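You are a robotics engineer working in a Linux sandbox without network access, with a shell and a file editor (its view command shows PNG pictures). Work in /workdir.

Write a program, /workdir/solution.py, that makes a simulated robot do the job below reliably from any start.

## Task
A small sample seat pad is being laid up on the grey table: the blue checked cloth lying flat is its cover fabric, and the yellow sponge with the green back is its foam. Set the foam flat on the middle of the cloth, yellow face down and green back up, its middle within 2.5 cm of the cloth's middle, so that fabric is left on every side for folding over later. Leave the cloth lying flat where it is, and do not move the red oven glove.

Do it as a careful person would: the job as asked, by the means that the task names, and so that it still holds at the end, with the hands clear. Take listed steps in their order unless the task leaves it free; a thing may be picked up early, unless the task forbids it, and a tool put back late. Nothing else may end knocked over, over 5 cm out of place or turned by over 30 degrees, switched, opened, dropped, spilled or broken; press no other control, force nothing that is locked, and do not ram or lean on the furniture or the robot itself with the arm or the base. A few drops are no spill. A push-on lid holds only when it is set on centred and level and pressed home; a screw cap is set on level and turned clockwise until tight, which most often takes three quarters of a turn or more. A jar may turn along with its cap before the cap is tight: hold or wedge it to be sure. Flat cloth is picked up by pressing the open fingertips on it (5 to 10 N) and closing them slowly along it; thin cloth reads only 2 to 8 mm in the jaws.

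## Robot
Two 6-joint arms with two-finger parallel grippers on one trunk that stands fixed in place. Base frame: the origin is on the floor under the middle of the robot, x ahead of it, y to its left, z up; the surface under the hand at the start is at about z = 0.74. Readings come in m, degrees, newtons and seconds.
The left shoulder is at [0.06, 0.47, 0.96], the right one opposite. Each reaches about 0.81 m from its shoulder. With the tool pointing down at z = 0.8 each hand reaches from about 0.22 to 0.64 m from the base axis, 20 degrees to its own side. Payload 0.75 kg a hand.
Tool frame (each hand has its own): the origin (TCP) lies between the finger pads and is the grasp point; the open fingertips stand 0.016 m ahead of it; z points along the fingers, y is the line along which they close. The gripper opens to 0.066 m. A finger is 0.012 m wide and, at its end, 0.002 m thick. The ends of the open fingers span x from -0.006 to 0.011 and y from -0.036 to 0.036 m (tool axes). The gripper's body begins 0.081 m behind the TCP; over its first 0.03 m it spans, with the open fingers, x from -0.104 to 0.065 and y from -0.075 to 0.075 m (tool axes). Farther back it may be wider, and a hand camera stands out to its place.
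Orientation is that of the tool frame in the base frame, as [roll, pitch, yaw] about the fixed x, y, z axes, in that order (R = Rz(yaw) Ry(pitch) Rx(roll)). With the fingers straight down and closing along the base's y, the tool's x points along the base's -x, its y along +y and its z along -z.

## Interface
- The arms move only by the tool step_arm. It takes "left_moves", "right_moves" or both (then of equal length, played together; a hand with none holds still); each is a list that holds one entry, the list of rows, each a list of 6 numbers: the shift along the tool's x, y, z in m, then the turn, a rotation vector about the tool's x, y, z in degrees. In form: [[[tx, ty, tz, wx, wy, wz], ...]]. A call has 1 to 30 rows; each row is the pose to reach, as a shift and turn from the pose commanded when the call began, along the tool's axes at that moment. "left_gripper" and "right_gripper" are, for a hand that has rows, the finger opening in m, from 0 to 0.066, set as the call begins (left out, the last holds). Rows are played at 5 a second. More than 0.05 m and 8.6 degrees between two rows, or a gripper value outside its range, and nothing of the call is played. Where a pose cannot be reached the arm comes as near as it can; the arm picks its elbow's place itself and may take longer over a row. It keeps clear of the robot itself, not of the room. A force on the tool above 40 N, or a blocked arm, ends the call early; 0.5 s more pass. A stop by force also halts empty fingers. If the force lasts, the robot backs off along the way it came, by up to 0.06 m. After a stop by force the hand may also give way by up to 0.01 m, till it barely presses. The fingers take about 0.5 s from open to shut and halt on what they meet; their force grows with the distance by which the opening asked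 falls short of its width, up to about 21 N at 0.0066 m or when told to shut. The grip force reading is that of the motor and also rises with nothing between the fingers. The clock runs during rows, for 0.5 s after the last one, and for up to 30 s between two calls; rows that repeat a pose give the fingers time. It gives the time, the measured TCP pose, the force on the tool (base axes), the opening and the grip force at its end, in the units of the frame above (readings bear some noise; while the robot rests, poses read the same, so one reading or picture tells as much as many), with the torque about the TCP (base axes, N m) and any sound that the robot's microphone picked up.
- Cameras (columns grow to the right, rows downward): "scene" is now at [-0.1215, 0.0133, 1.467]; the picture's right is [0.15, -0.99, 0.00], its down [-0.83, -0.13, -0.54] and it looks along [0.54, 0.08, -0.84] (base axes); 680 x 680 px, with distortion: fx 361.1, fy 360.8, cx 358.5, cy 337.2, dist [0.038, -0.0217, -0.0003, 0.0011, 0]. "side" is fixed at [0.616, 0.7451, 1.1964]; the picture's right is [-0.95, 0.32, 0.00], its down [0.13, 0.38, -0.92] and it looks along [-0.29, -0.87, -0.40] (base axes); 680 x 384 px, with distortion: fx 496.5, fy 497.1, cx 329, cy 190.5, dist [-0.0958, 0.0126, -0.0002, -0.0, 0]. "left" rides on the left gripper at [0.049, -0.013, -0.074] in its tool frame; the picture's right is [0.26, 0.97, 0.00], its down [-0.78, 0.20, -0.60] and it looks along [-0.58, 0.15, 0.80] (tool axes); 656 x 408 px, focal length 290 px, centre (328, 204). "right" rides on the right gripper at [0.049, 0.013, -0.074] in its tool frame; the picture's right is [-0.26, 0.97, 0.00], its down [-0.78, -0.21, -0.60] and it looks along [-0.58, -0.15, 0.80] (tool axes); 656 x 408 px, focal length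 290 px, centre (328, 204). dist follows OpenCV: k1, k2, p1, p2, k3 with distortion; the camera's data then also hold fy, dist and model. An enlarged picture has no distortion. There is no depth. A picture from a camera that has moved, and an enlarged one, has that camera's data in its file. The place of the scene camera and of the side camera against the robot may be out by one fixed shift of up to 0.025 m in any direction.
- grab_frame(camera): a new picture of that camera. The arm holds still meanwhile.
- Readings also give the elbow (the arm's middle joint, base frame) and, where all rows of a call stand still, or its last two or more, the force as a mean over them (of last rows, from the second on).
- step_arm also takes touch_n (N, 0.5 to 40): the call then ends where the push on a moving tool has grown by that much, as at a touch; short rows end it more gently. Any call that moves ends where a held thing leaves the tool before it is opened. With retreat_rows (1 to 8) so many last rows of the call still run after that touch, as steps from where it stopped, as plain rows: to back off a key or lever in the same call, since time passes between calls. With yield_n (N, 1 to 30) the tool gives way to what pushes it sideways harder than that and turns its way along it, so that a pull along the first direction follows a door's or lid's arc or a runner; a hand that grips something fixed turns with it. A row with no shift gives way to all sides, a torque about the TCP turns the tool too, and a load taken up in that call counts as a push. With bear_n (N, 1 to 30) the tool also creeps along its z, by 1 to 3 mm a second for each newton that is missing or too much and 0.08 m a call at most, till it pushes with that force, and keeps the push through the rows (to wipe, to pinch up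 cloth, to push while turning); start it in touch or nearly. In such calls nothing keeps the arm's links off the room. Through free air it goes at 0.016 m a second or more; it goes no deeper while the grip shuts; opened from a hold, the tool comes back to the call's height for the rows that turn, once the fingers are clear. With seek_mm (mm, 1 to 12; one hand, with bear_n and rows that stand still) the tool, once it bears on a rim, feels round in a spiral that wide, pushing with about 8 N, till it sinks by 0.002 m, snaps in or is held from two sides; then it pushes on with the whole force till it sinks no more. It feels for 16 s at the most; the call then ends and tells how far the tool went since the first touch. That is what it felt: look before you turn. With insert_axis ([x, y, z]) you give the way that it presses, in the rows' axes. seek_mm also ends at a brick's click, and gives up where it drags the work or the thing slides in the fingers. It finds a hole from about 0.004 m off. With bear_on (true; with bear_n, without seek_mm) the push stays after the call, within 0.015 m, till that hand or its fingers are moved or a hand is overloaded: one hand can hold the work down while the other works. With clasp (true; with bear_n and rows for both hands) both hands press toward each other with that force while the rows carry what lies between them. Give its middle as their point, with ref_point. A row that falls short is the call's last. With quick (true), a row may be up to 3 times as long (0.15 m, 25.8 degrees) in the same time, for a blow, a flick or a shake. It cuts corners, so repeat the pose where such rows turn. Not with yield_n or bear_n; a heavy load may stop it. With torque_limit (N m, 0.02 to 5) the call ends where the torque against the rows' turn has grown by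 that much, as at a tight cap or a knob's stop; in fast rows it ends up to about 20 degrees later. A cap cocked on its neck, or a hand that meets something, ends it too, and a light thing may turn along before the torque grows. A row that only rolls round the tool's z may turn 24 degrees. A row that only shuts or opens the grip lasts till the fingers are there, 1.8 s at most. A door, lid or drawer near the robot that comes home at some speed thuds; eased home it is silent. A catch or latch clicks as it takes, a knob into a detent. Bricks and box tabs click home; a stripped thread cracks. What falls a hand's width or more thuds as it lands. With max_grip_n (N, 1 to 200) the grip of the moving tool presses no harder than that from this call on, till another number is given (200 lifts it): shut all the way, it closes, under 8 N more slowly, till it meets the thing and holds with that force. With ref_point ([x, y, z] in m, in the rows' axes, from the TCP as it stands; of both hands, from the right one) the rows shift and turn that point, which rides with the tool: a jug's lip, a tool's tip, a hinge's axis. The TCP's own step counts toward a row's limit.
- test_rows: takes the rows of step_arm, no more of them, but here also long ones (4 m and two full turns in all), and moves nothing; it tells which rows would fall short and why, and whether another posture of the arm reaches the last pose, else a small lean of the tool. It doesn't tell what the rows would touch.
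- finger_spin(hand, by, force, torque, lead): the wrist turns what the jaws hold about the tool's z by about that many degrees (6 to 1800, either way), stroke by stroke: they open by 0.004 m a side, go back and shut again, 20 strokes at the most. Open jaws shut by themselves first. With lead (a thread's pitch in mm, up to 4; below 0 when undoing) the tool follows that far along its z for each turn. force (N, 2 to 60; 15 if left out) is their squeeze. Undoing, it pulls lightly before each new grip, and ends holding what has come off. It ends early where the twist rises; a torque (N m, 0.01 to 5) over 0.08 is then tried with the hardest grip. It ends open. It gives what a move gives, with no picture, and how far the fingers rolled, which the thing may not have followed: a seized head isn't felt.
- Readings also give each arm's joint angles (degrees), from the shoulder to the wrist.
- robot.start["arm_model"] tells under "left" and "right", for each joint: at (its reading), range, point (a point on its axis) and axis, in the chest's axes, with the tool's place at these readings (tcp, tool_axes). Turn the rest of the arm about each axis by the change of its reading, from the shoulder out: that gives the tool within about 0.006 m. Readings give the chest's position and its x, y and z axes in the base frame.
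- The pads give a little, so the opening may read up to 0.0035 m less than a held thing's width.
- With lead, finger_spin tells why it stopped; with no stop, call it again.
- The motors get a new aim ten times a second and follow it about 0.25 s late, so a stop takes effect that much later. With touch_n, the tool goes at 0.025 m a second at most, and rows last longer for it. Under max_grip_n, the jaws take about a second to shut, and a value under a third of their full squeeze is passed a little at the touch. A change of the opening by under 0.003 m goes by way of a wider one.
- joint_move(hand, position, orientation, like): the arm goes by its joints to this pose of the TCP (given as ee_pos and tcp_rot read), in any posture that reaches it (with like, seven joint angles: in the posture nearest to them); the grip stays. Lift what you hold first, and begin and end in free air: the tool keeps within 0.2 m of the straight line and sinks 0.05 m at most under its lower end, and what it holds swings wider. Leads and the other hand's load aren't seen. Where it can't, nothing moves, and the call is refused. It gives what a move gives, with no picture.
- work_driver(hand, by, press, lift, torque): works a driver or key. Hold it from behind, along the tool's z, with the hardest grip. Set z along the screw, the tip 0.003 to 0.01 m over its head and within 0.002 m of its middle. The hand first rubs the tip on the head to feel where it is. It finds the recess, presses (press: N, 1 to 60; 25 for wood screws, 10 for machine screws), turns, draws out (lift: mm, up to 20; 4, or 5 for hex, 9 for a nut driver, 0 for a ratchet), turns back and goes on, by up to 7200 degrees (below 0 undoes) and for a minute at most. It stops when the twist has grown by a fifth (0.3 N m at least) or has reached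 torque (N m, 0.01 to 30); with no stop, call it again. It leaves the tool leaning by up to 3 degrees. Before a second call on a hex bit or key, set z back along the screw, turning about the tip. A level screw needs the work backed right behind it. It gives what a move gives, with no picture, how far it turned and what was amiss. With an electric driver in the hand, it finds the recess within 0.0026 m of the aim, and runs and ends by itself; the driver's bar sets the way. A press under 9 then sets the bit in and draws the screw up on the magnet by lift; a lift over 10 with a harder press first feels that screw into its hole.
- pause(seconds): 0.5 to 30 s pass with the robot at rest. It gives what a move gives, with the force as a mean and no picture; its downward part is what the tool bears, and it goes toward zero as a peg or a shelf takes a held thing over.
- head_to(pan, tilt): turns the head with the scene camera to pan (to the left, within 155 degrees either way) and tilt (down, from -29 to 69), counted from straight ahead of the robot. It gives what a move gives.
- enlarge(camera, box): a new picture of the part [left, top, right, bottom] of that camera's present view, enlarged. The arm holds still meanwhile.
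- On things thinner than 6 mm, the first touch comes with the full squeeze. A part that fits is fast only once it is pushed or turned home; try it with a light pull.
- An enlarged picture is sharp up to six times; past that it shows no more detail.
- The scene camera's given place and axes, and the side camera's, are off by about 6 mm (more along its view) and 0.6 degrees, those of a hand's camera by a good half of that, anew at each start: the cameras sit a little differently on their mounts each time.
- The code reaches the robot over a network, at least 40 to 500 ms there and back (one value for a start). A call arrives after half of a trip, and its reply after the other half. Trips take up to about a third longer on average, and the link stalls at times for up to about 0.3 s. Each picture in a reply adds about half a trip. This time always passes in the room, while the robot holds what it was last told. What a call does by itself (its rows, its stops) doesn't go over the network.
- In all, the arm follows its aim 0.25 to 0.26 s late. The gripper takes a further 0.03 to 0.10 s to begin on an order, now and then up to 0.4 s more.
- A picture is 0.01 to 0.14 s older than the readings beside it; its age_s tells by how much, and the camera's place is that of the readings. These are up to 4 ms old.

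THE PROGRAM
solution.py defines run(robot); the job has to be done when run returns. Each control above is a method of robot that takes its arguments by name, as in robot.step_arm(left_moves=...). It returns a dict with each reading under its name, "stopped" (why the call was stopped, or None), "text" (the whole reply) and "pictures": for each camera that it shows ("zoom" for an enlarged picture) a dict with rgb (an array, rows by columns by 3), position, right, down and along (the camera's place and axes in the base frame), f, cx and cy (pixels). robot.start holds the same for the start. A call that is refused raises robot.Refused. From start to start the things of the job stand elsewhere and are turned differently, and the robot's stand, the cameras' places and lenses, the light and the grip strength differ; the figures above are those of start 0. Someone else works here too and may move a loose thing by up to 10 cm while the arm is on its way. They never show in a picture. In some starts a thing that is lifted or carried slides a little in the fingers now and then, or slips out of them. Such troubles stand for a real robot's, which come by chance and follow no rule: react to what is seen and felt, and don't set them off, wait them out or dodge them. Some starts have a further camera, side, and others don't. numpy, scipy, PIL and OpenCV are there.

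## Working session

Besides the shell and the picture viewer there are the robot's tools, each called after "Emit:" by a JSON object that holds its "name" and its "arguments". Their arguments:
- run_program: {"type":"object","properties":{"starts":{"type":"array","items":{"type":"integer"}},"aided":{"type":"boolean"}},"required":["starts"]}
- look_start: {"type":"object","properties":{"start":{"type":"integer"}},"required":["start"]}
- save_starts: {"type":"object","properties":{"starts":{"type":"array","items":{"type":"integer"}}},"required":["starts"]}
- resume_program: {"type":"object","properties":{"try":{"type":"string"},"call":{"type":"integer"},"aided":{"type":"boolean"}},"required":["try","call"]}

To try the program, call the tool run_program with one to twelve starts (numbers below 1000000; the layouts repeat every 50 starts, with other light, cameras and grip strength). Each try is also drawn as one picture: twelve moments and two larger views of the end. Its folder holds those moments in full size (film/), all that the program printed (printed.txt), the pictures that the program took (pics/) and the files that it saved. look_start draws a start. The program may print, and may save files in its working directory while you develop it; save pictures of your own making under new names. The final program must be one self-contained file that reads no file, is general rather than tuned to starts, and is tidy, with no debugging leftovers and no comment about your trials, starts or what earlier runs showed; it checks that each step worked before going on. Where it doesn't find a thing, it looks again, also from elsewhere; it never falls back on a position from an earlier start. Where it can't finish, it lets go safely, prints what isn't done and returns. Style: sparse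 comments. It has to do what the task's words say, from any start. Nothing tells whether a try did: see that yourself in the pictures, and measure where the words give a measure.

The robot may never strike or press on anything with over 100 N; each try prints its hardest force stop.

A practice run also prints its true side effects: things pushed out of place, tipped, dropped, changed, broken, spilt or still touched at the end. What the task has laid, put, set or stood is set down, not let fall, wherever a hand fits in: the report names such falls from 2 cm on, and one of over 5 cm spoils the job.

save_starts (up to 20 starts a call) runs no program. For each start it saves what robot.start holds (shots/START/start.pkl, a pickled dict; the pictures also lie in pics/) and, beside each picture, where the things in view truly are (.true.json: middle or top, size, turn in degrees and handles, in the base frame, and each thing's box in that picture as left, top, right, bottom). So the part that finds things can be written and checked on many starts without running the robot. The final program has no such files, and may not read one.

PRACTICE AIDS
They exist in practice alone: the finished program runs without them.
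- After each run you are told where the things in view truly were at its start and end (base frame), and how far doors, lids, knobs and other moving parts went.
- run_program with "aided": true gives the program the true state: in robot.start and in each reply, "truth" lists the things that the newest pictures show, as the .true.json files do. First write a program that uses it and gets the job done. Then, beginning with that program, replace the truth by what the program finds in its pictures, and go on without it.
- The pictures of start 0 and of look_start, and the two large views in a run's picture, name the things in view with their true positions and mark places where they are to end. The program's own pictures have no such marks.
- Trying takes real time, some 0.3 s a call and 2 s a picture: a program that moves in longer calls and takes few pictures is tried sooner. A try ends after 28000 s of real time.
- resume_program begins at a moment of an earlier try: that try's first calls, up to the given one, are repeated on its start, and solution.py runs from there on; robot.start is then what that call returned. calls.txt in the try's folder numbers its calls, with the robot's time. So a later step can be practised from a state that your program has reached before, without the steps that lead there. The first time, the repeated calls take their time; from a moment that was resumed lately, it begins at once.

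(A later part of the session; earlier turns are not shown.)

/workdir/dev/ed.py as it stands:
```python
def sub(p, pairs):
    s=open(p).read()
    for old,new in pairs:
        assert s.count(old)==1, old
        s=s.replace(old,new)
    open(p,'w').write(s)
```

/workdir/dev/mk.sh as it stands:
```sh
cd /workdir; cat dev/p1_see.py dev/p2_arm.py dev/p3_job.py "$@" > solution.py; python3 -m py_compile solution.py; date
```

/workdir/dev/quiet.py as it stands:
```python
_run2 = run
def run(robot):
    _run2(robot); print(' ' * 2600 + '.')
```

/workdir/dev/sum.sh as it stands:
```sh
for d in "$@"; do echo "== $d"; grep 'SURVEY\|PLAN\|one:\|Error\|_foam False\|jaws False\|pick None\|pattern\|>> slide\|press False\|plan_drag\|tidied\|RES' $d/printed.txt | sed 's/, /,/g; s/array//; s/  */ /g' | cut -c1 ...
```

Emit:
{"name": "run_program", "arguments": {"starts": [0,1,3,11,4,5,20,23,9], "aided": true}}

```text
start 0: the program ran to its end; ended at 67 s after 52 calls; force stops 0; side effects: none; picture: runs/029_start0/film.png
truly, at the start (base frame, m): sponge middle [0.299, 0.03, 0.756]; staff table top [0.43, -0.225, 0.74], turned 90.0 degrees; tea towel middle [0.37, -0.152, 0.743], its own corners [[0.537, -0.266, 0.741], [0.535, -0.261, 0.743], [0.528, -0.262, 0.744], [0.524, -0.262, 0.746]], 26% lying open; oven glove middle [0.568, 0.08, 0.754], turned 90.0 degrees
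truly, at the end (base frame, m): sponge middle [0.37, -0.15, 0.76]; staff table top [0.43, -0.225, 0.74], turned 90.0 degrees; tea towel middle [0.37, -0.152, 0.743], its own corners [[0.537, -0.266, 0.741], [0.535, -0.261, 0.743], [0.528, -0.262, 0.744], [0.524, -0.262, 0.746]], 26% lying open
                                                                                                                                                                                                                                                                                                                                                                                                                                                                                                                                                                                                                                                                                                                                                                                                                                                                                                                                                                                                                                                                                                                                                                                                                                                                                                                                                                                                                                                                                                                                                                                                                                                                                                                                                                                                                                                                                                                                                                                                                                                                                                                                                                                      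                                                                                                                                                                                                                                                                                                                                                                                                            .

start 1: the program ran to its end; ended at 51 s after 32 calls; force stops 0; side effects: none; picture: runs/029_start1/film.png
truly, at the start (base frame, m): sponge middle [0.411, 0.243, 0.756]; staff table top [0.43, -0.175, 0.74], turned 90.0 degrees; tea towel middle [0.37, -0.102, 0.743], its own corners [[0.537, -0.216, 0.741], [0.535, -0.211, 0.743], [0.529, -0.212, 0.744], [0.524, -0.212, 0.746]], 26% lying open; oven glove middle [0.568, 0.125, 0.754], turned 90.0 degrees
truly, at the end (base frame, m): sponge middle [0.36, -0.099, 0.76]; staff table top [0.43, -0.175, 0.74], turned 90.0 degrees; tea towel middle [0.37, -0.102, 0.743], its own corners [[0.537, -0.216, 0.741], [0.535, -0.211, 0.743], [0.529, -0.212, 0.744], [0.524, -0.212, 0.746]], 26% lying open; oven glove middle [0.568, 0.125, 0.754], turned 90.0 degrees
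                                                                                                                                                                                                                                                                                                                                                                                                                                                                                                                                                                                                                                                                                                                                                                                                                                                                                                                                                                                                                                                                                                                                                                                                                                                                                                                                                                                                                                                                                                                                                                                                                                                                                                                                                                                                                                                                                                                                                                                                                                                                                                                                                                                                                                                                                                                                                                                                                                                                                                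                                                                                                  .

start 3: the program ran to its end; ended at 71 s after 50 calls; force stops 0; side effects: none; picture: runs/029_start3/film.png
truly, at the start (base frame, m): sponge middle [0.345, 0.314, 0.756]; staff table top [0.43, -0.125, 0.74], turned 90.0 degrees; tea towel middle [0.37, -0.052, 0.743], its own corners [[0.537, -0.166, 0.741], [0.535, -0.161, 0.743], [0.529, -0.162, 0.744], [0.524, -0.162, 0.746]], 26% lying open; oven glove middle [0.535, 0.229, 0.754], turned 90.0 degrees
truly, at the end (base frame, m): sponge middle [0.374, -0.046, 0.76]; staff table top [0.43, -0.125, 0.74], turned 90.0 degrees; oven glove middle [0.535, 0.229, 0.754], turned 90.0 degrees; tea towel middle [0.37, -0.052, 0.743], its own corners [[0.537, -0.166, 0.741], [0.535, -0.161, 0.743], [0.529, -0.162, 0.744], [0.524, -0.162, 0.746]], 26% lying open
                                                                                                                                                                                                                                                                                                                                                                                                                                                                                                                                                                                                                                                                                                                                                                                                                                                                                                                                                                                                                                                                                                                                                                                                                                                                                                                                                                                                                                                                                             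                                                                                                                                                                                                                                                                                                                                                                                                                                                                                                                                                                                                                                                                                                                                                                                                                                                                                                                                                                                                                                                                                                     .

start 11: the program ran to its end; ended at 60 s after 55 calls; force stops 0; side effects: none; picture: runs/029_start11/film.png
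truly, at the start (base frame, m): sponge middle [0.31, 0.154, 0.756]; staff table top [0.43, -0.175, 0.74], turned 90.0 degrees; tea towel middle [0.373, -0.1, 0.744], its own corners [[0.539, -0.213, 0.741], [0.537, -0.209, 0.743], [0.532, -0.21, 0.744], [0.527, -0.209, 0.746]], 26% lying open; oven glove middle [0.568, 0.051, 0.754], turned 90.0 degrees
truly, at the end (base frame, m): sponge middle [0.366, -0.104, 0.76]; staff table top [0.43, -0.175, 0.74], turned 90.0 degrees; tea towel middle [0.373, -0.1, 0.744], its own corners [[0.539, -0.213, 0.741], [0.537, -0.209, 0.743], [0.532, -0.21, 0.744], [0.527, -0.209, 0.746]], 26% lying open
                                                                                                                                                                                                                                                                                                                                                                                                                                                                                                                                                                                                                                                                                                                                                                                                                                                                                                                                                                                                                                                                                                                                                                                                                                                                                                                                                                                                                                                                                                                                                                                                                                                                                                                                                                                                             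                                                                                                                                                                                                                                                                                                                                                                                                                                                                                                                                                                                                                                                                                                                                                                                     .

start 4: the program ran to its end; ended at 56 s after 47 calls; force stops 0; side effects: none; picture: runs/029_start4/film.png
truly, at the start (base frame, m): sponge middle [0.392, 0.197, 0.756]; staff table top [0.48, -0.125, 0.74], turned 90.0 degrees; tea towel middle [0.42, -0.052, 0.743], its own corners [[0.587, -0.166, 0.741], [0.585, -0.161, 0.743], [0.578, -0.162, 0.744], [0.574, -0.162, 0.746]], 26% lying open; oven glove middle [0.618, 0.288, 0.754], turned 90.0 degrees
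truly, at the end (base frame, m): sponge middle [0.418, -0.048, 0.76]; staff table top [0.48, -0.125, 0.74], turned 90.0 degrees; oven glove middle [0.618, 0.288, 0.754], turned 90.0 degrees; tea towel middle [0.42, -0.052, 0.743], its own corners [[0.587, -0.166, 0.741], [0.585, -0.161, 0.743], [0.578, -0.162, 0.744], [0.574, -0.162, 0.746]], 26% lying open
                                                                                                                                                                                                                                                                                                                                                                                                                                                                                                                                                                                                                                                                                                                                                                                                                                                                                                                                                                                                                                                                                                                                                                                                                                                                                                                                                                                                                                                                                                                                                                                                                                                                                                                                                                                                                                                                                                                                                                                                                                                                                                                      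                                                                                                                                                                                                                                                                                                                                                                                                                                                                            .

start 5: the program ran to its end; ended at 99 s after 81 calls; force stops 0; side effects: none; picture: runs/029_start5/film.png
truly, at the start (base frame, m): sponge middle [0.297, 0.104, 0.756]; staff table top [0.53, -0.175, 0.74], turned 90.0 degrees; tea towel middle [0.47, -0.102, 0.743], its own corners [[0.637, -0.216, 0.741], [0.635, -0.211, 0.743], [0.628, -0.212, 0.744], [0.624, -0.212, 0.746]], 26% lying open; oven glove middle [0.514, 0.179, 0.754], turned 90.0 degrees
truly, at the end (base frame, m): sponge middle [0.464, -0.104, 0.76]; staff table top [0.53, -0.175, 0.74], turned 90.0 degrees; oven glove middle [0.514, 0.179, 0.754], turned 90.0 degrees; tea towel middle [0.47, -0.102, 0.743], its own corners [[0.637, -0.216, 0.741], [0.635, -0.211, 0.743], [0.628, -0.212, 0.744], [0.624, -0.212, 0.746]], 26% lying open
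                                                                                                                                                                                                                                                                                                                                                                                                                                                                                                                                                                                                                                                                                                                                                                                                                                                                                                                                                                                                                                                                                                                                                                                                                                                                                                                                                                                                                                                                                                                                                                                                                                                                                                                                                                                                                                                                                                                                                                                                                                                                                                                                                                                                                                                                                                                                                                                                                                                                                                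                                                                                                  .

start 20: the program ran to its end; ended at 58 s after 50 calls; force stops 0; side effects: none; picture: runs/029_start20/film.png
truly, at the start (base frame, m): sponge middle [0.358, 0.178, 0.756]; staff table top [0.43, -0.175, 0.74], turned 90.0 degrees; tea towel middle [0.37, -0.102, 0.743], its own corners [[0.537, -0.216, 0.741], [0.535, -0.211, 0.743], [0.528, -0.212, 0.744], [0.524, -0.212, 0.746]], 26% lying open; oven glove middle [0.568, 0.237, 0.754], turned 90.0 degrees
truly, at the end (base frame, m): sponge middle [0.372, -0.094, 0.76]; staff table top [0.43, -0.175, 0.74], turned 90.0 degrees; tea towel middle [0.371, -0.101, 0.743], its own corners [[0.537, -0.216, 0.741], [0.535, -0.211, 0.743], [0.528, -0.212, 0.744], [0.523, -0.212, 0.746]], 26% lying open; oven glove middle [0.568, 0.237, 0.754], turned 90.0 degrees
                                                                                                                                                                                                                                                                                                                                                                                                                                                                                                                                                                                                                                                                                                                                                                                                                                                                                                                                                                                                                                                                                                                                                                                                                                                                                                                                                                                                                                                                                          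                                                                                                                                                                                                                                                                                                                                                                                                                                                                                                                                                                                                                                                                                                                                                                                                                                                                                                                                                                                                                                                                                                        .

start 23: the program ran to its end; ended at 51 s after 45 calls; force stops 0; side effects: none; picture: runs/029_start23/film.png
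truly, at the start (base frame, m): sponge middle [0.333, 0.046, 0.756]; staff table top [0.58, -0.225, 0.74], turned 90.0 degrees; tea towel middle [0.52, -0.152, 0.743], its own corners [[0.687, -0.266, 0.741], [0.685, -0.261, 0.743], [0.678, -0.262, 0.744], [0.674, -0.262, 0.746]], 26% lying open; oven glove middle [0.597, 0.129, 0.754], turned 90.0 degrees
truly, at the end (base frame, m): sponge middle [0.52, -0.146, 0.76]; staff table top [0.58, -0.225, 0.74], turned 90.0 degrees; tea towel middle [0.52, -0.152, 0.743], its own corners [[0.687, -0.266, 0.741], [0.685, -0.261, 0.743], [0.678, -0.262, 0.744], [0.674, -0.262, 0.746]], 26% lying open; oven glove middle [0.597, 0.129, 0.754], turned 90.0 degrees
                                                                                                                                                                                                                                                                                                                                                                                                                                                                                                                                                                                                                                                                                                                                                                                                                                                                                                                                                                                                                                                                                                                                                                                                                                                                                                                                                                                                                                                                                                                                                                                                                                                                                                                                           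                                                                                                                                                                                                                                                                                                                                                                                                                                                                                                                                                                                                                                                                                                                                                                                                                                                       .

start 9: the program ran to its end; ended at 64 s after 45 calls; force stops 0; side effects: none; picture: runs/029_start9/film.png
truly, at the start (base frame, m): sponge middle [0.32, 0.162, 0.756]; staff table top [0.48, -0.225, 0.74], turned 90.0 degrees; tea towel middle [0.42, -0.152, 0.743], its own corners [[0.587, -0.266, 0.741], [0.585, -0.261, 0.743], [0.578, -0.262, 0.744], [0.574, -0.262, 0.746]], 26% lying open; oven glove middle [0.674, 0.129, 0.754], turned 90.0 degrees
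truly, at the end (base frame, m): sponge middle [0.418, -0.146, 0.76]; staff table top [0.48, -0.225, 0.74], turned 90.0 degrees; tea towel middle [0.42, -0.152, 0.743], its own corners [[0.587, -0.266, 0.741], [0.585, -0.261, 0.743], [0.578, -0.262, 0.744], [0.574, -0.262, 0.746]], 26% lying open
                                                                                                                                                                                                                                                                                                                                                                                                                                                                                                                                                                                                                                                                                                                                                                                                                                                                                                                                                                                                                                                                                                                                                                                                                                                                                                                                                                                                                                                                                                                                                                                                                                                                                                                                                                                                                                                                                                                                                                                                                                                                                                                                                                                    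                                                                                                                                                                                                                                                                                                                                                                                                              .
```

```bash
cd /workdir && sh dev/sum.sh runs/029_start{5,9,11,3} | cut -c1-130; sh dev/mk.sh; awk 'length>120' solution.py; grep -n '#' solution.py; python3 - <<'E'
import ast,re,collections
src=open('/workdir/solution.py').read(); t=ast.parse(src)
names=[n.name for n in ast.walk(t) if isinstance(n,(ast.FunctionDef,ast.ClassDef))]+[x.id for n in t.body if isinstance(n,ast.Assign) for x in n.targets]+[a.asname or a.name for n in t.body if isinstance(n,(ast.Import,ast.ImportFrom)) for a in n.names]
print('unused:',[n for n in names if len(re.findall(r'\b'+n+r'\b',src))<2], len(src.splitlines()),'lines', 'truth' in src, 'open(' in src)
E
```

```text
== runs/029_start5
RES kind ('drop',0.035)
SURVEY cloth [ 0.4561 -0.0981] -0.1 [161. 114.] rel [-164.9 200.4] bare 1.0 true [-173. 206. 13.] | S[0.297,0.104,0.756] yaw90 top
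PLAN plan_carry ('right',-136,15,([ 0.4561,-0.0981]),1,70) cpu 0.1
 = holds_foam False
SURVEY cloth [ 0.4561 -0.099 ] -0.1 [161. 113.] rel [-127.1 148. ] bare 1.0 true [-136. 151. 17.] | S[0.334,0.049,0.76] yaw93 top0
PLAN plan_draw ('left',141,0,([0.329,0.099]),0,-5) cpu 0.2
 = pattern_match 0.9968
SURVEY cloth [ 0.4562 -0.0981] -0.1 [161. 114.] rel [-126.2 195.8] bare 1.0 true [-134. 201. 13.] | S[0.336,0.099,0.756] yaw90 top
PLAN plan_carry ('right',-136,15,([ 0.4562,-0.0986]),1,70) cpu 0.1
SURVEY cloth [ 0.4562 -0.099 ] -0.0 [161. 113.] rel [-6.8 -6.9] bare 1.0 true [-6. -2. 17.] | S[0.464,-0.104,0.76] yaw96 top0.776 
Done: the foam lies on the middle of the cloth.
== runs/029_start9
RES kind ('drop',0.025)
SURVEY cloth [ 0.4008 -0.1375] 0.3 [162. 113.] rel [-94.1 307.5] bare 1.0 true [-100. 314. 13.] | S[0.32,0.162,0.756] yaw90 top0.7
PLAN plan_carry ('right',-135,30,([ 0.4008,-0.1375]),-89,172) cpu 0.1
 = holds_foam False
SURVEY cloth [ 0.4007 -0.1375] 0.3 [162. 113.] rel [-47.5 131.2] bare 1.0 true [-50. 137. 15.] | S[0.37,-0.015,0.758] yaw60 top0.7
PLAN plan_carry ('right',-165,0,([ 0.4007,-0.1375]),30,60) cpu 0.1
SURVEY cloth [ 0.4007 -0.137 ] 0.1 [162. 113.] rel [-4. 4.7] bare 1.0 true [-2. 6. 17.] | S[0.418,-0.146,0.76] yaw98 top0.776 C[0.
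Done: the foam lies on the middle of the cloth.
== runs/029_start11
RES kind ('cloth',(0.03,0.09),0)
SURVEY cloth [ 0.3563 -0.0927] -0.7 [165. 113.] rel [-59.9 247.4] bare 1.0 true [-63. 254. 12.] | S[0.31,0.154,0.756] yaw90 top0.7
PLAN plan_draw ('left',134,0,([0.2968,0.1898]),0,-6) cpu 0.1
 = pattern_match 0.9987
SURVEY cloth [ 0.3549 -0.0927] -0.6 [165. 113.] rel [-54.5 276.9] bare 1.0 true [-58. 284. 12.] | S[0.315,0.184,0.756] yaw86 top0.
PLAN plan_carry ('left',129,15,([ 0.3549,-0.0927]),5,88) cpu 0.1
SURVEY cloth [ 0.3543 -0.0926] -0.4 [165. 113.] rel [-8. -8.1] bare 1.0 true [-7. -4. 16.] | S[0.366,-0.104,0.76] yaw90 top0.776 C
>> slide_cloth (Job Scene [0.0296 0.0833] 0.0400 0.0250)
Not done: the glove is in the cloth's way.
SURVEY cloth [ 0.3544 -0.0927] -0.6 [165. 113.] rel [-8.1 -8. ] bare 1.0 true [-7. -4. 16.] | S[0.366,-0.104,0.76] yaw90 top0.776 
>> slide_cloth (Job Scene [0.0295 0.0835] 0.0400 0.0250)
Not tidied up: the glove is in the cloth's way.
== runs/029_start3
RES kind ('off',(0.0,0.03),25)
SURVEY cloth [ 0.3707 -0.0469] 0.1 [165. 115.] rel [-27.3 355.4] bare 1.0 true [-25. 366. 13.] | S[0.345,0.314,0.756] yaw90 top0.7
PLAN plan_carry ('left',160,8,([ 0.3707,-0.0469]),-25,78) cpu 0.1
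SURVEY cloth [ 0.37 -0.0468] 0.1 [165. 115.] rel [ 5.9 -27. ] bare 1.0 true [ 7. -24. 17.] | S[0.377,-0.076,0.76] yaw59 top0.776 C
PLAN plan_carry ('right',-166,0,([ 0.37 ,-0.0468]),31,65) cpu 0.1
SURVEY cloth [ 0.37 -0.0474] 0.3 [165. 114.] rel [3.4 1.9] bare 1.0 true [ 4. 6. 17.] | S[0.374,-0.046,0.76] yaw93 top0.776 C[0.37
Done: the foam lies on the middle of the cloth.
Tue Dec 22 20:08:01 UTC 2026
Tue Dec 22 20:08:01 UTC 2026
                          x_scale=[0.01, 0.01, 3, 0.01, 0.01], loss="soft_l1", f_scale=0.005) for guess in (yaw, yaw + 90)]
38:# Maps are views from above of this part of the room; rows run along y, columns along x.
274:        # An outline well inside the shape is only the edge of something in front of it.
352:    # How far friction makes each moving joint trail its aim.
830:        # A brisk pull leaves the light foam behind.
unused: [] 878 lines False False
```

```bash
cd /workdir && python3 - <<'E'
import sys; sys.path.insert(0,'dev')
from ed import sub
sub('dev/p1_see.py', [('''                          x_scale=[0.01, 0.01, 3, 0.01, 0.01], loss="soft_l1", f_scale=0.005) for guess in (yaw, yaw + 90)]
''','''                          x_scale=[0.01, 0.01, 3, 0.01, 0.01], loss="soft_l1", f_scale=0.005)
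            for guess in (yaw, yaw + 90)]
''')])
E
sh dev/mk.sh; sed -n '/^class Scene/,$p' solution.py
```

```text
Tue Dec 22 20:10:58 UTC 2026
class Scene:
    cloth: Slab
    foam: Slab
    bare: float
    glove: np.ndarray
    home: np.ndarray

    @property
    def scale(self):
        """True lengths over seen ones; the head camera's height is not known exactly."""
        return np.clip(CLOTH_HALF[1] / self.cloth.half[1], 0.97, 1.04)

    @property
    def cloth_displaced(self):
        return np.linalg.norm(self.home - self.cloth.xy) > CLOTH_NEAR_ENOUGH

    @property
    def middles(self):
        """The cloth's middle and, once the cloth is back in its place, also where that middle first lay."""
        return np.array([self.cloth.xy] if self.cloth_displaced else [self.cloth.xy, self.home])

    @property
    def foam_on_cloth(self):
        return self.bare > 0.8 and self.cloth.distance(self.foam.points()).max() < 0

    @property
    def foam_placed(self):
        return self.foam_on_cloth and np.linalg.norm(self.middles - self.foam.xy, axis=1).max() < NEAR_ENOUGH

    @property
    def foam_free(self):
        """The cloth is neither over the foam nor against its side."""
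        gap = self.cloth.distance(self.foam.points()).min()
        return gap > 0 or (self.bare > 0.9 and gap < -0.03) or self.foam_on_cloth

    def glove_gap(self, xy):
        return np.linalg.norm(self.glove[:, None] - np.reshape(xy, (-1, 2)), axis=-1).min(initial=1.0)

    def foam_at(self, xy, yaw):
        return Slab(xy, yaw, FOAM_HALF, TABLE_Z + FOAM_THICK + CLOTH_THICK * (self.cloth.distance(xy) < 0))


@dataclass
class Grip:
    """A hold across one corner of the foam, which is as wide as the open jaws."""
    arm: Arm
    corner: np.ndarray
    tilt: float

    def facing(self, foam):
        return foam.yaw + bearing(self.corner)

    def misses(self, foam):
        return sum(abs(wrap(self.facing(foam) - facing)) < 20 for facing in self.arm.missed)

    def pose(self, foam, back=0.0, up=0.0):
        xy = foam.world(self.corner * foam.half) + (back - BITE) * unit(self.facing(foam))
        return tool_pose(xy, foam.top - GRIP_DEPTH + up, self.facing(foam), self.tilt)

    def fingertips(self, foam, back=0.0):
        position, axes = self.pose(foam, back)
        return np.array([position + axes @ (TIP + [0, y, 0]) for y in (-OPEN / 2, OPEN / 2)])[:, :2]

    def strain(self, foam, scene, back=0.0):
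        if scene.glove_gap([self.fingertips(foam), self.fingertips(foam, back)]) < 0.02:
            return np.inf
        return max(self.arm.strain(*self.pose(foam, *station)) for station in ((0, 0), (back, 0), (back, 0.08)))


@dataclass
class Plan:
    cost: float
    grip: Grip
    goal: Slab


def grips(arms):
    return [Grip(*choice) for choice in product(arms, CORNERS, (0, 8, 15, 22, 30))]


def cheapest(plans, foam):
    """The cheapest plan that the robot says it can follow; a grip costs more each time it has missed."""
    for plan in sorted(plans, key=lambda plan: plan.cost + 15 * plan.grip.misses(foam) ** 2)[:16]:
        stations = ((foam, 0.1), (foam, 0), (foam, LIFT), (plan.goal, LIFT), (plan.goal, 0))
        if plan.grip.arm.can_follow([plan.grip.pose(place, up=up) for place, up in stations]):
            return plan
    return None


def carries(scene, arms, foam, xy, most_strain=1.0):
    twists = wrap(scene.cloth.yaw - foam.yaw + np.arange(0, 360, 90))
    plans = []
    for grip, twist in product(grips(arms), twists[abs(twists) < 100]):
        goal = scene.foam_at(xy, foam.yaw + twist)
        picking, placing = grip.strain(foam, scene), grip.strain(goal, scene)
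        if picking < most_strain and placing < 1:
            reach = np.linalg.norm(grip.pose(goal)[0] - grip.arm.shoulder)
            plans.append(Plan(grip.tilt + 0.4 * abs(twist) + 100 * (reach + max(picking, placing)), grip, goal))
    return plans


def plan_carry(scene, arms):
    """Straight to the cloth's middle if one hand can, else to a free spot from which the other hand can."""
    cloth, foam, middle = scene.cloth, scene.foam, scene.middles.mean(0)
    plan = cheapest(carries(scene, arms, foam, middle), foam)
    on_table = cv2.convexHull(np.float32(np.vstack([cloth.points(), foam.points()])))
    spots = sorted(GRID[::10, ::10].reshape(-1, 2), key=lambda spot: np.linalg.norm(spot - BOTH_HANDS))
    for spot, (giver, taker) in product(spots, permutations(arms)):
        if plan:
            return plan
        if cv2.pointPolygonTest(on_table, spot, True) > 0.03 and abs(cloth.distance(spot)) > 0.075:
            plan = cheapest([first for first in carries(scene, [giver], foam, spot)
                             if scene.glove_gap(first.goal.points()) > 0.03
                             and carries(scene, [taker], first.goal, middle, most_strain=0.3)], foam)
    raise Unfinished("no hand can bring the foam to the cloth's middle")


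def plan_draw(scene, arms):
    """The shortest way to slide the foam clear of the cloth, by a corner that the cloth leaves free."""
    cloth, foam = scene.cloth, scene.foam
    plans = []
    for way in cloth.yaw + np.arange(-90, 91, 45):
        pull = next(d for d in np.arange(0.03, 1, 0.005) if cloth.distance(foam.points() + d * unit(way)).min() > 0.03)
        goal = replace(foam, xy=foam.xy + pull * unit(way))
        if scene.glove_gap(np.linspace(foam.xy, goal.xy, 10)[3:]) < 0.05:
            continue
        for grip in grips(arms):
            room = cloth.distance(grip.fingertips(foam)).min() + 0.0003 * grip.tilt
            strain = max(grip.strain(foam, scene, back=0.04), grip.strain(goal, scene))
            if room > 0 and strain < 1:
                plans.append(Plan(100 * pull + 0.1 * grip.tilt - 1000 * min(room, 0.01) + 4 * strain, grip, goal))
    return cheapest(plans, foam)


def plan_drag(arms, spot, shift):
    """The arm, facing and tilt that draw the fingertips most easily from the spot along the shift."""
    options = []
    for arm, facing, tilt in product(arms, bearing(shift) + np.array([0, -20, 20, 180]), (0, 10, 20, 30, -15)):
        poses = [tool_pose(xy, TABLE_Z + up, facing, tilt, TIP)
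                 for xy, up in ((spot, 0.09), (spot, 0), (spot + shift, 0), (spot + shift, 0.09))]
        strain = max(arm.strain(*pose) for pose in poses)
        if strain < 1:
            cost = abs(tilt) + abs(wrap(facing - bearing(shift), 180)) / 2 + 30 * strain
            options.append((cost, poses, arm, facing, tilt))
    for _, poses, arm, facing, tilt in sorted(options, key=lambda option: option[0]):
        if arm.can_follow(poses):
            return arm, facing, tilt
    raise Unfinished("the cloth's edge is out of reach")


class Job:
    def __init__(self, robot):
        self.robot = robot
        self.readings = dict(robot.start)
        self.arms = [Arm(robot, self.readings, name) for name in ("left", "right")]
        self.cloth_home = None

    def park(self):
        for arm in self.arms:
            arm.rise(CLEAR_Z)
        for _ in range(2):
            away = [arm for arm in self.arms if np.linalg.norm(arm.position - arm.parked[0]) > 0.04]
            if not away:
                return
            moves = {arm.name: arm.rows(*arm.parked, 0.2) for arm in away}
            count = max(map(len, moves.values()))
            self.readings.update(self.robot.step_arm(
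                **{f"{name}_moves": [rows + rows[-1:] * (count - len(rows))] for name, rows in moves.items()},
                **{f"{name}_gripper": OPEN for name in moves}))

    def overview(self):
        return View(self.robot.grab_frame(camera="scene")["pictures"]["scene"])

    def close_up(self, overview, *things):
        points = np.vstack([thing.points(0.02) for thing in things if thing])
        pixels = overview.pixels(at_height(points, TABLE_Z + 0.01))
        box = np.clip([pixels.min(0) - 15, pixels.max(0) + 15], 0, overview.rgb.shape[1::-1])
        return View(self.robot.enlarge(camera="scene", box=box.astype(int).ravel().tolist())["pictures"]["zoom"])

    def survey(self):
        """Look at the table with the hands out of the way, turning the head until cloth and foam are seen."""
        self.park()
        scene = None
        for pan in (None, 35, -35, 0):
            if pan is not None:
                self.readings.update(self.robot.head_to(pan=pan, tilt=55))
            view = self.overview()
            cloth = find_cloth(view)
            if cloth is None or not view.takes_in(at_height(cloth.points(0.02), cloth.top)):
                continue
            glove = GRID[view.map(view.red, TABLE_Z + 0.02)][::5]
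            view = self.close_up(view, cloth, search_foam(view))
            cloth = find_cloth(view) or cloth
            scene = Scene(cloth, *find_foam(view), glove, cloth.xy if self.cloth_home is None else self.cloth_home)
            if scene.foam_on_cloth:
                scene.foam = fit_foam(view, scene.foam_at(scene.foam.xy, scene.foam.yaw))[0] or scene.foam
            if scene.foam:
                return scene
        if scene is None:
            raise Unfinished("the cloth was not found")
        for arm in self.arms:
            if scene.foam is None:
                scene.foam, scene.bare = find_foam(arm.look())
        return scene

    def approach(self, grip, foam, stations):
        """Close in by the hand camera through stations (back, up).

        Returns the foam as that arm sees it, or None if it has moved off.
        """
        arm = grip.arm
        for index, station in enumerate(stations):
            if not arm.move(*grip.pose(foam, *station), speed=0.08 if index else 0.2):
                return None
            seen = arm.see_foam(foam)
            off = np.linalg.norm(seen.xy - foam.xy) if seen else np.inf
            if off > (0.015 if index else 0.055):
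                return None
            foam = seen
            if off > 0.02:
                arm.move(*grip.pose(foam, *station))
        return foam

    def pick(self, grip, foam, stations):
        arm = grip.arm
        seen = self.approach(grip, foam, stations)
        if seen:
            if arm.move(*grip.pose(seen), speed=0.05, within=0.005) and arm.sees_foam_in_jaws():
                arm.set_fingers(SQUEEZE)
                if arm.holds_foam():
                    return seen
                arm.set_fingers(OPEN)
            arm.move(*grip.pose(seen, *stations[-1]), speed=0.08)
        arm.missed.append(grip.facing(foam))
        return None

    def carry(self, scene):
        if scene.bare < 0.7:
            raise Unfinished("the foam does not lie with its green back up")
        plan = plan_carry(scene, self.arms)
        grip, arm = plan.grip, plan.grip.arm
        foam = self.pick(grip, scene.foam, [(0.0007 * grip.tilt, 0.1), (0.004, 0.04)])
        if foam is None:
            return
        goal = plan.goal.moved_like(scene.foam, foam, scene.scale)
        over_glove = scene.glove_gap(np.linspace(scene.foam.xy, plan.goal.xy, 20)) < 0.06
        high = min(foam.top, goal.top) + LIFT + (0.01 * over_glove if self.cloth_home is None else 0.02)
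        if not (arm.bring(*grip.pose(foam, up=high - foam.top), 0.06)
                and arm.bring(*grip.pose(goal, up=high - goal.top), 0.1)
                and arm.bring(*grip.pose(goal), 0.04)):
            arm.missed.append(grip.facing(foam))
        arm.let_go(grip.pose(goal)[0][2])

    def draw_out(self, scene, plan):
        """Slide the foam from under the cloth, watching that the cloth stays behind."""
        grip, arm = plan.grip, plan.grip.arm
        foam = self.pick(grip, scene.foam, [(0.05, 0.09), (0.04, 0.03), (0.03, 0.002)])
        if foam is None:
            return
        pull = plan.goal.xy - scene.foam.xy
        overview, views = self.overview(), []
        for distance in (0.008, 0.022, np.linalg.norm(pull)):
            if len(views) == 2 and pattern_match(*views, scene.foam) < 0.4:
                arm.bring(*grip.pose(foam), 0.04)
                raise Unfinished("the foam is caught in the cloth")
            if not arm.bring(*grip.pose(replace(foam, xy=foam.xy + distance * unit(bearing(pull))), up=0.002), 0.04):
                break
            views.append(self.close_up(overview, scene.cloth))
        arm.let_go(grip.pose(foam)[0][2])

    def slide_cloth(self, scene, shift, speed, hem=HEM):
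        """Drag the cloth flat along the table, the open fingertips pressing just inside its leading edge."""
        cloth, way = scene.cloth, bearing(shift)
        line = cloth.xy + np.arange(0, 0.25, CELL)[:, None] * unit(way)
        spot = line[cloth.distance(line) < -hem][-1]
        if scene.glove_gap(np.linspace(spot, spot + shift, 10)) < 0.05:
            raise Unfinished("the glove is in the cloth's way")
        arm, facing, tilt = plan_drag(self.arms, spot, shift)
        if not arm.move(*tool_pose(spot, TABLE_Z + 0.09, facing, tilt, TIP), speed=0.2):
            return
        seen = GRID[arm.look().cloth_map(cloth.top)] - spot
        ahead = seen[abs(seen @ unit(way + 90)) < OPEN / 2] @ unit(way)
        if abs(ahead.max(initial=-1) - hem) > 0.055:
            return
        spot = spot + (ahead.max() - hem) * unit(way)
        if arm.move(*tool_pose(spot, TABLE_Z + 0.016, facing, tilt, TIP), speed=0.08) and arm.press():
            arm.drag(shift, speed)

    def free_foam(self, scene):
        """Draw the foam out if enough of it shows, else slide the cloth aside so that more does."""
        cloth, foam = scene.cloth, scene.foam
        self.cloth_home = scene.home
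        plan = scene.bare > 0.25 and plan_draw(scene, self.arms)
        if plan:
            self.draw_out(scene, plan)
            return
        if foam:
            across = cloth.local(foam.points())[:, 1]
            distance = max(cloth.half[1] + 0.055 - abs(across).max(), 0.03)
        else:
            across, distance = cloth.local(scene.glove)[:, 1], 0.09
        shift = -np.copysign(distance, across.sum()) * unit(cloth.yaw + 90)
        if np.linalg.norm(cloth.xy + shift - scene.home) > FARTHEST_SLIDE:
            raise Unfinished("the foam did not come out from under the cloth" if foam else "the foam was not found")
        # A brisk pull leaves the light foam behind.
        self.slide_cloth(scene, shift, speed=0.24)

    def slide_cloth_home(self, scene, hem=HEM):
        """Stop a little short, so that the cloth does not pucker against what lies beside it."""
        shift = scene.home - scene.cloth.xy
        self.slide_cloth(scene, shift - STOP_SHORT * unit(bearing(shift)), 0.04, hem)

    def work(self):
        for _ in range(12):
            scene = self.survey()
            if scene.foam is None or not scene.foam_free:
                self.free_foam(scene)
            elif not scene.foam_placed:
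                self.carry(scene)
            elif scene.cloth_displaced:
                self.slide_cloth_home(scene)
            elif (scene.cloth.half < 0.9 * CLOTH_HALF).any():
                raise Unfinished("the foam is on the cloth, but the cloth does not lie flat")
            else:
                return
        raise Unfinished("the foam and the cloth did not come to lie in their places")

    def give_up(self):
        for arm in self.arms:
            if arm.opening < OPEN - 0.005:
                arm.let_go(TABLE_Z + FOAM_THICK - GRIP_DEPTH + PAD[2])
        self.park()
        if self.cloth_home is None:
            return
        for hem in (HEM, 2 * HEM, 2 * HEM):
            scene = self.survey()
            if not scene.cloth_displaced:
                return
            self.slide_cloth_home(scene, hem)
            self.park()


def run(robot):
    job = Job(robot)
    try:
        job.work()
        print("Done: the foam lies on the middle of the cloth.")
    except (Unfinished, robot.Refused) as reason:
        print(f"Not done: {reason}.")
        try:
            job.give_up()
        except (Unfinished, robot.Refused) as trouble:
            print(f"Not tidied up: {trouble}.")
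```

```bash
cd /workdir && cat > dev/x_relay.py <<'E'

_first = [True]
_carries = carries
def carries(*a, **k):
    if _first: _first.pop(); return []
    return _carries(*a, **k)
E
sh dev/mk.sh dev/spy.py dev/spy2.py dev/x_relay.py dev/quiet.py
```

```text
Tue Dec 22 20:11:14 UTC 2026
```

Emit:
{"name": "run_program", "arguments": {"starts": [38,19,43,36], "aided": true}}

```text
start 38: the program ran to its end; ended at 56 s after 47 calls; force stops 0; side effects: none; picture: runs/030_start38/film.png
truly, at the start (base frame, m): sponge middle [0.296, 0.197, 0.756]; staff table top [0.48, -0.225, 0.74], turned 90.0 degrees; tea towel middle [0.42, -0.152, 0.743], its own corners [[0.587, -0.266, 0.741], [0.585, -0.261, 0.743], [0.578, -0.262, 0.744], [0.574, -0.262, 0.746]], 26% lying open; oven glove middle [0.454, 0.129, 0.754], turned 90.0 degrees
truly, at the end (base frame, m): sponge middle [0.425, -0.149, 0.76]; staff table top [0.48, -0.225, 0.74], turned 90.0 degrees; tea towel middle [0.42, -0.152, 0.743], its own corners [[0.587, -0.266, 0.741], [0.585, -0.261, 0.743], [0.578, -0.262, 0.744], [0.574, -0.262, 0.746]], 26% lying open; oven glove middle [0.454, 0.129, 0.754], turned 90.0 degrees
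                                                                                                                                                                                                                                                                                                                                                                                                                                                                                                                                                                                                                                                                                                                                                                                                                                                                                                                                                                                                                                                                                                                                                                                                                                                                                                                                                                                                                                                                                                                                                                                                                                                                                                                                                                                                                                                                                                                                                                                                                                                                                                                                                                                                                                                                                                                                                                                                                                                                                                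                                                                                                  .

start 19: the program ran to its end; ended at 60 s after 48 calls; force stops 0; side effects: none; picture: runs/030_start19/film.png
truly, at the start (base frame, m): sponge middle [0.391, 0.152, 0.756]; staff table top [0.63, -0.275, 0.74], turned 90.0 degrees; oven glove middle [0.676, 0.079, 0.754], turned 90.0 degrees; tea towel middle [0.57, -0.202, 0.743], its own corners [[0.737, -0.316, 0.741], [0.735, -0.311, 0.743], [0.728, -0.312, 0.744], [0.724, -0.312, 0.746]], 26% lying open
truly, at the end (base frame, m): sponge middle [0.571, -0.2, 0.76]; staff table top [0.63, -0.275, 0.74], turned 90.0 degrees; tea towel middle [0.571, -0.201, 0.743], its own corners [[0.737, -0.316, 0.741], [0.735, -0.311, 0.743], [0.728, -0.312, 0.744], [0.723, -0.312, 0.746]], 26% lying open
                                                                                                                                                                                                                                                                                                                                                                                                                                                                                                                                                                                                                                                                                                                                                                                                                                                                                                                                                                                                                                                                                                                                                                                                                                                                                                                                                                                                                                                                                                                                                          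                                                                                                                                                                                                                                                                                                                                                                                                                                                                                                                                                                                                                                                                                                                                                                                                                                                                                                                                                                                                                                        .

start 43: the program ran to its end; ended at 62 s after 51 calls; force stops 0; side effects: none; picture: runs/030_start43/film.png
truly, at the start (base frame, m): sponge middle [0.33, 0.169, 0.756]; staff table top [0.53, -0.275, 0.74], turned 90.0 degrees; tea towel middle [0.47, -0.202, 0.743], its own corners [[0.637, -0.316, 0.741], [0.635, -0.311, 0.743], [0.628, -0.312, 0.744], [0.624, -0.312, 0.746]], 26% lying open; oven glove middle [0.618, 0.079, 0.754], turned 90.0 degrees
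truly, at the end (base frame, m): sponge middle [0.476, -0.195, 0.76]; staff table top [0.53, -0.275, 0.74], turned 90.0 degrees; tea towel middle [0.47, -0.202, 0.743], its own corners [[0.637, -0.316, 0.741], [0.635, -0.311, 0.743], [0.628, -0.312, 0.744], [0.624, -0.312, 0.746]], 26% lying open
                                                                                                                                                                                                                                                                                                                                                                                                                                                                                                                                                                                                                                                                                                                                                                                                                                                                                                                                                                                                                                                                                                                                                                                                                                                                                                                                                                                                                                                                                                                                                                                                                                                                                                                                                                                                                                                                                                                                                                                                                                                                                                                                                                                    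                                                                                                                                                                                                                                                                                                                                                                                                              .

start 36: the program ran to its end; ended at 54 s after 46 calls; force stops 0; side effects: none; picture: runs/030_start36/film.png
truly, at the start (base frame, m): sponge middle [0.457, 0.101, 0.756]; staff table top [0.48, -0.225, 0.74], turned 90.0 degrees; tea towel middle [0.422, -0.151, 0.744], its own corners [[0.589, -0.263, 0.741], [0.587, -0.259, 0.743], [0.581, -0.261, 0.744], [0.575, -0.261, 0.746]], 25% lying open; oven glove middle [0.618, -0.015, 0.754], turned 90.0 degrees
truly, at the end (base frame, m): sponge middle [0.429, -0.146, 0.76]; staff table top [0.48, -0.225, 0.74], turned 90.0 degrees; tea towel middle [0.422, -0.151, 0.744], its own corners [[0.589, -0.263, 0.741], [0.587, -0.259, 0.743], [0.581, -0.26, 0.744], [0.575, -0.261, 0.746]], 25% lying open
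                                                                                                                                                                                                                                                                                                                                                                                                                                                                                                                                                                                                                                                                                                                                                                                                                                                                                                                                                                                                                                                                                                                                                                                                                                                                                                                                                                                                                                                                                                                                                                                                                                                                                                                                                                                                                                                                                                                                                                                                                                                                                                                                                                                                                                                                                                                                                                                                                                                                                                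                                                                                                  .
```

```bash
cd /workdir && sh dev/sum.sh runs/030_* | cut -c1-130; sh dev/mk.sh
```

```text
== runs/030_start19
SURVEY cloth [ 0.5511 -0.205 ] 0.7 [160. 113.] rel [-172.5 339. ] bare 1.0 true [-179. 354. 13.] | S[0.391,0.152,0.756] yaw90 top0
PLAN plan_carry ('left',137,0,([0.39,0. ]),-2,58) cpu 1.5
SURVEY cloth [ 0.551 -0.2049] 0.7 [160. 113.] rel [-160. 206.3] bare 1.0 true [-165. 213. 13.] | S[0.405,0.011,0.756] yaw85 top0.7
PLAN plan_carry ('right',-140,0,([ 0.551 ,-0.2049]),6,59) cpu 0.1
SURVEY cloth [ 0.5511 -0.2044] 0.6 [160. 113.] rel [-1.9 -3.2] bare 1.0 true [ 0. 1. 17.] | S[0.571,-0.2,0.76] yaw95 top0.776 C[0.
Done: the foam lies on the middle of the cloth.
== runs/030_start36
SURVEY cloth [ 0.4222 -0.132 ] 0.5 [161. 112.] rel [ 31.3 242. ] bare 1.0 true [ 35. 252. 12.] | S[0.457,0.101,0.756] yaw90 top0.7
PLAN plan_carry ('left',136,0,([0.39,0.06]),-1,53) cpu 2.1
SURVEY cloth [ 0.4218 -0.1321] 0.4 [162. 112.] rel [-29.5 193.8] bare 1.0 true [-27. 199. 12.] | S[0.395,0.048,0.756] yaw86 top0.7
PLAN plan_carry ('right',-139,15,([ 0.4218,-0.1321]),5,67) cpu 0.1
SURVEY cloth [ 0.4218 -0.1321] 0.5 [163. 112.] rel [2.7 1.3] bare 1.0 true [ 7. 5. 16.] | S[0.429,-0.146,0.76] yaw91 top0.776 C[0.
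Done: the foam lies on the middle of the cloth.
== runs/030_start38
SURVEY cloth [ 0.3976 -0.1498] 1.0 [159. 113.] rel [-119.5 331.6] bare 1.0 true [-124. 349. 13.] | S[0.296,0.197,0.756] yaw90 top0
PLAN plan_carry ('left',136,0,([0.29,0.04]),0,49) cpu 4.2
SURVEY cloth [ 0.3977 -0.1497] 1.0 [159. 112.] rel [-108.5 192. ] bare 1.0 true [-110. 200. 13.] | S[0.31,0.048,0.756] yaw86 top0.
PLAN plan_carry ('right',-138,0,([ 0.3977,-0.1497]),4,49) cpu 0.1
SURVEY cloth [ 0.3975 -0.1498] 1.0 [159. 112.] rel [ 5.7 -2.7] bare 1.0 true [ 5. 3. 17.] | S[0.425,-0.149,0.76] yaw91 top0.776 C[
Done: the foam lies on the middle of the cloth.
== runs/030_start43
SURVEY cloth [ 0.4824 -0.1939] 1.1 [166. 116.] rel [-145.6 365. ] bare 1.0 true [-140. 371. 13.] | S[0.33,0.169,0.756] yaw90 top0.
PLAN plan_carry ('left',136,0,([0.35,0. ]),0,55) cpu 1.8
SURVEY cloth [ 0.482 -0.1937] 1.1 [166. 117.] rel [-125.8 194.5] bare 1.0 true [-123. 198. 13.] | S[0.347,-0.004,0.756] yaw87 top0
PLAN plan_carry ('right',-137,0,([ 0.482 ,-0.1937]),3,52) cpu 0.1
SURVEY cloth [ 0.482 -0.1939] 1.1 [166. 116.] rel [4.4 4.7] bare 1.0 true [ 6. 7. 17.] | S[0.476,-0.195,0.76] yaw93 top0.776 C[0.4
Done: the foam lies on the middle of the cloth.
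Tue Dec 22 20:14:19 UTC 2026
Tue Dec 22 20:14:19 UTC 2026
```

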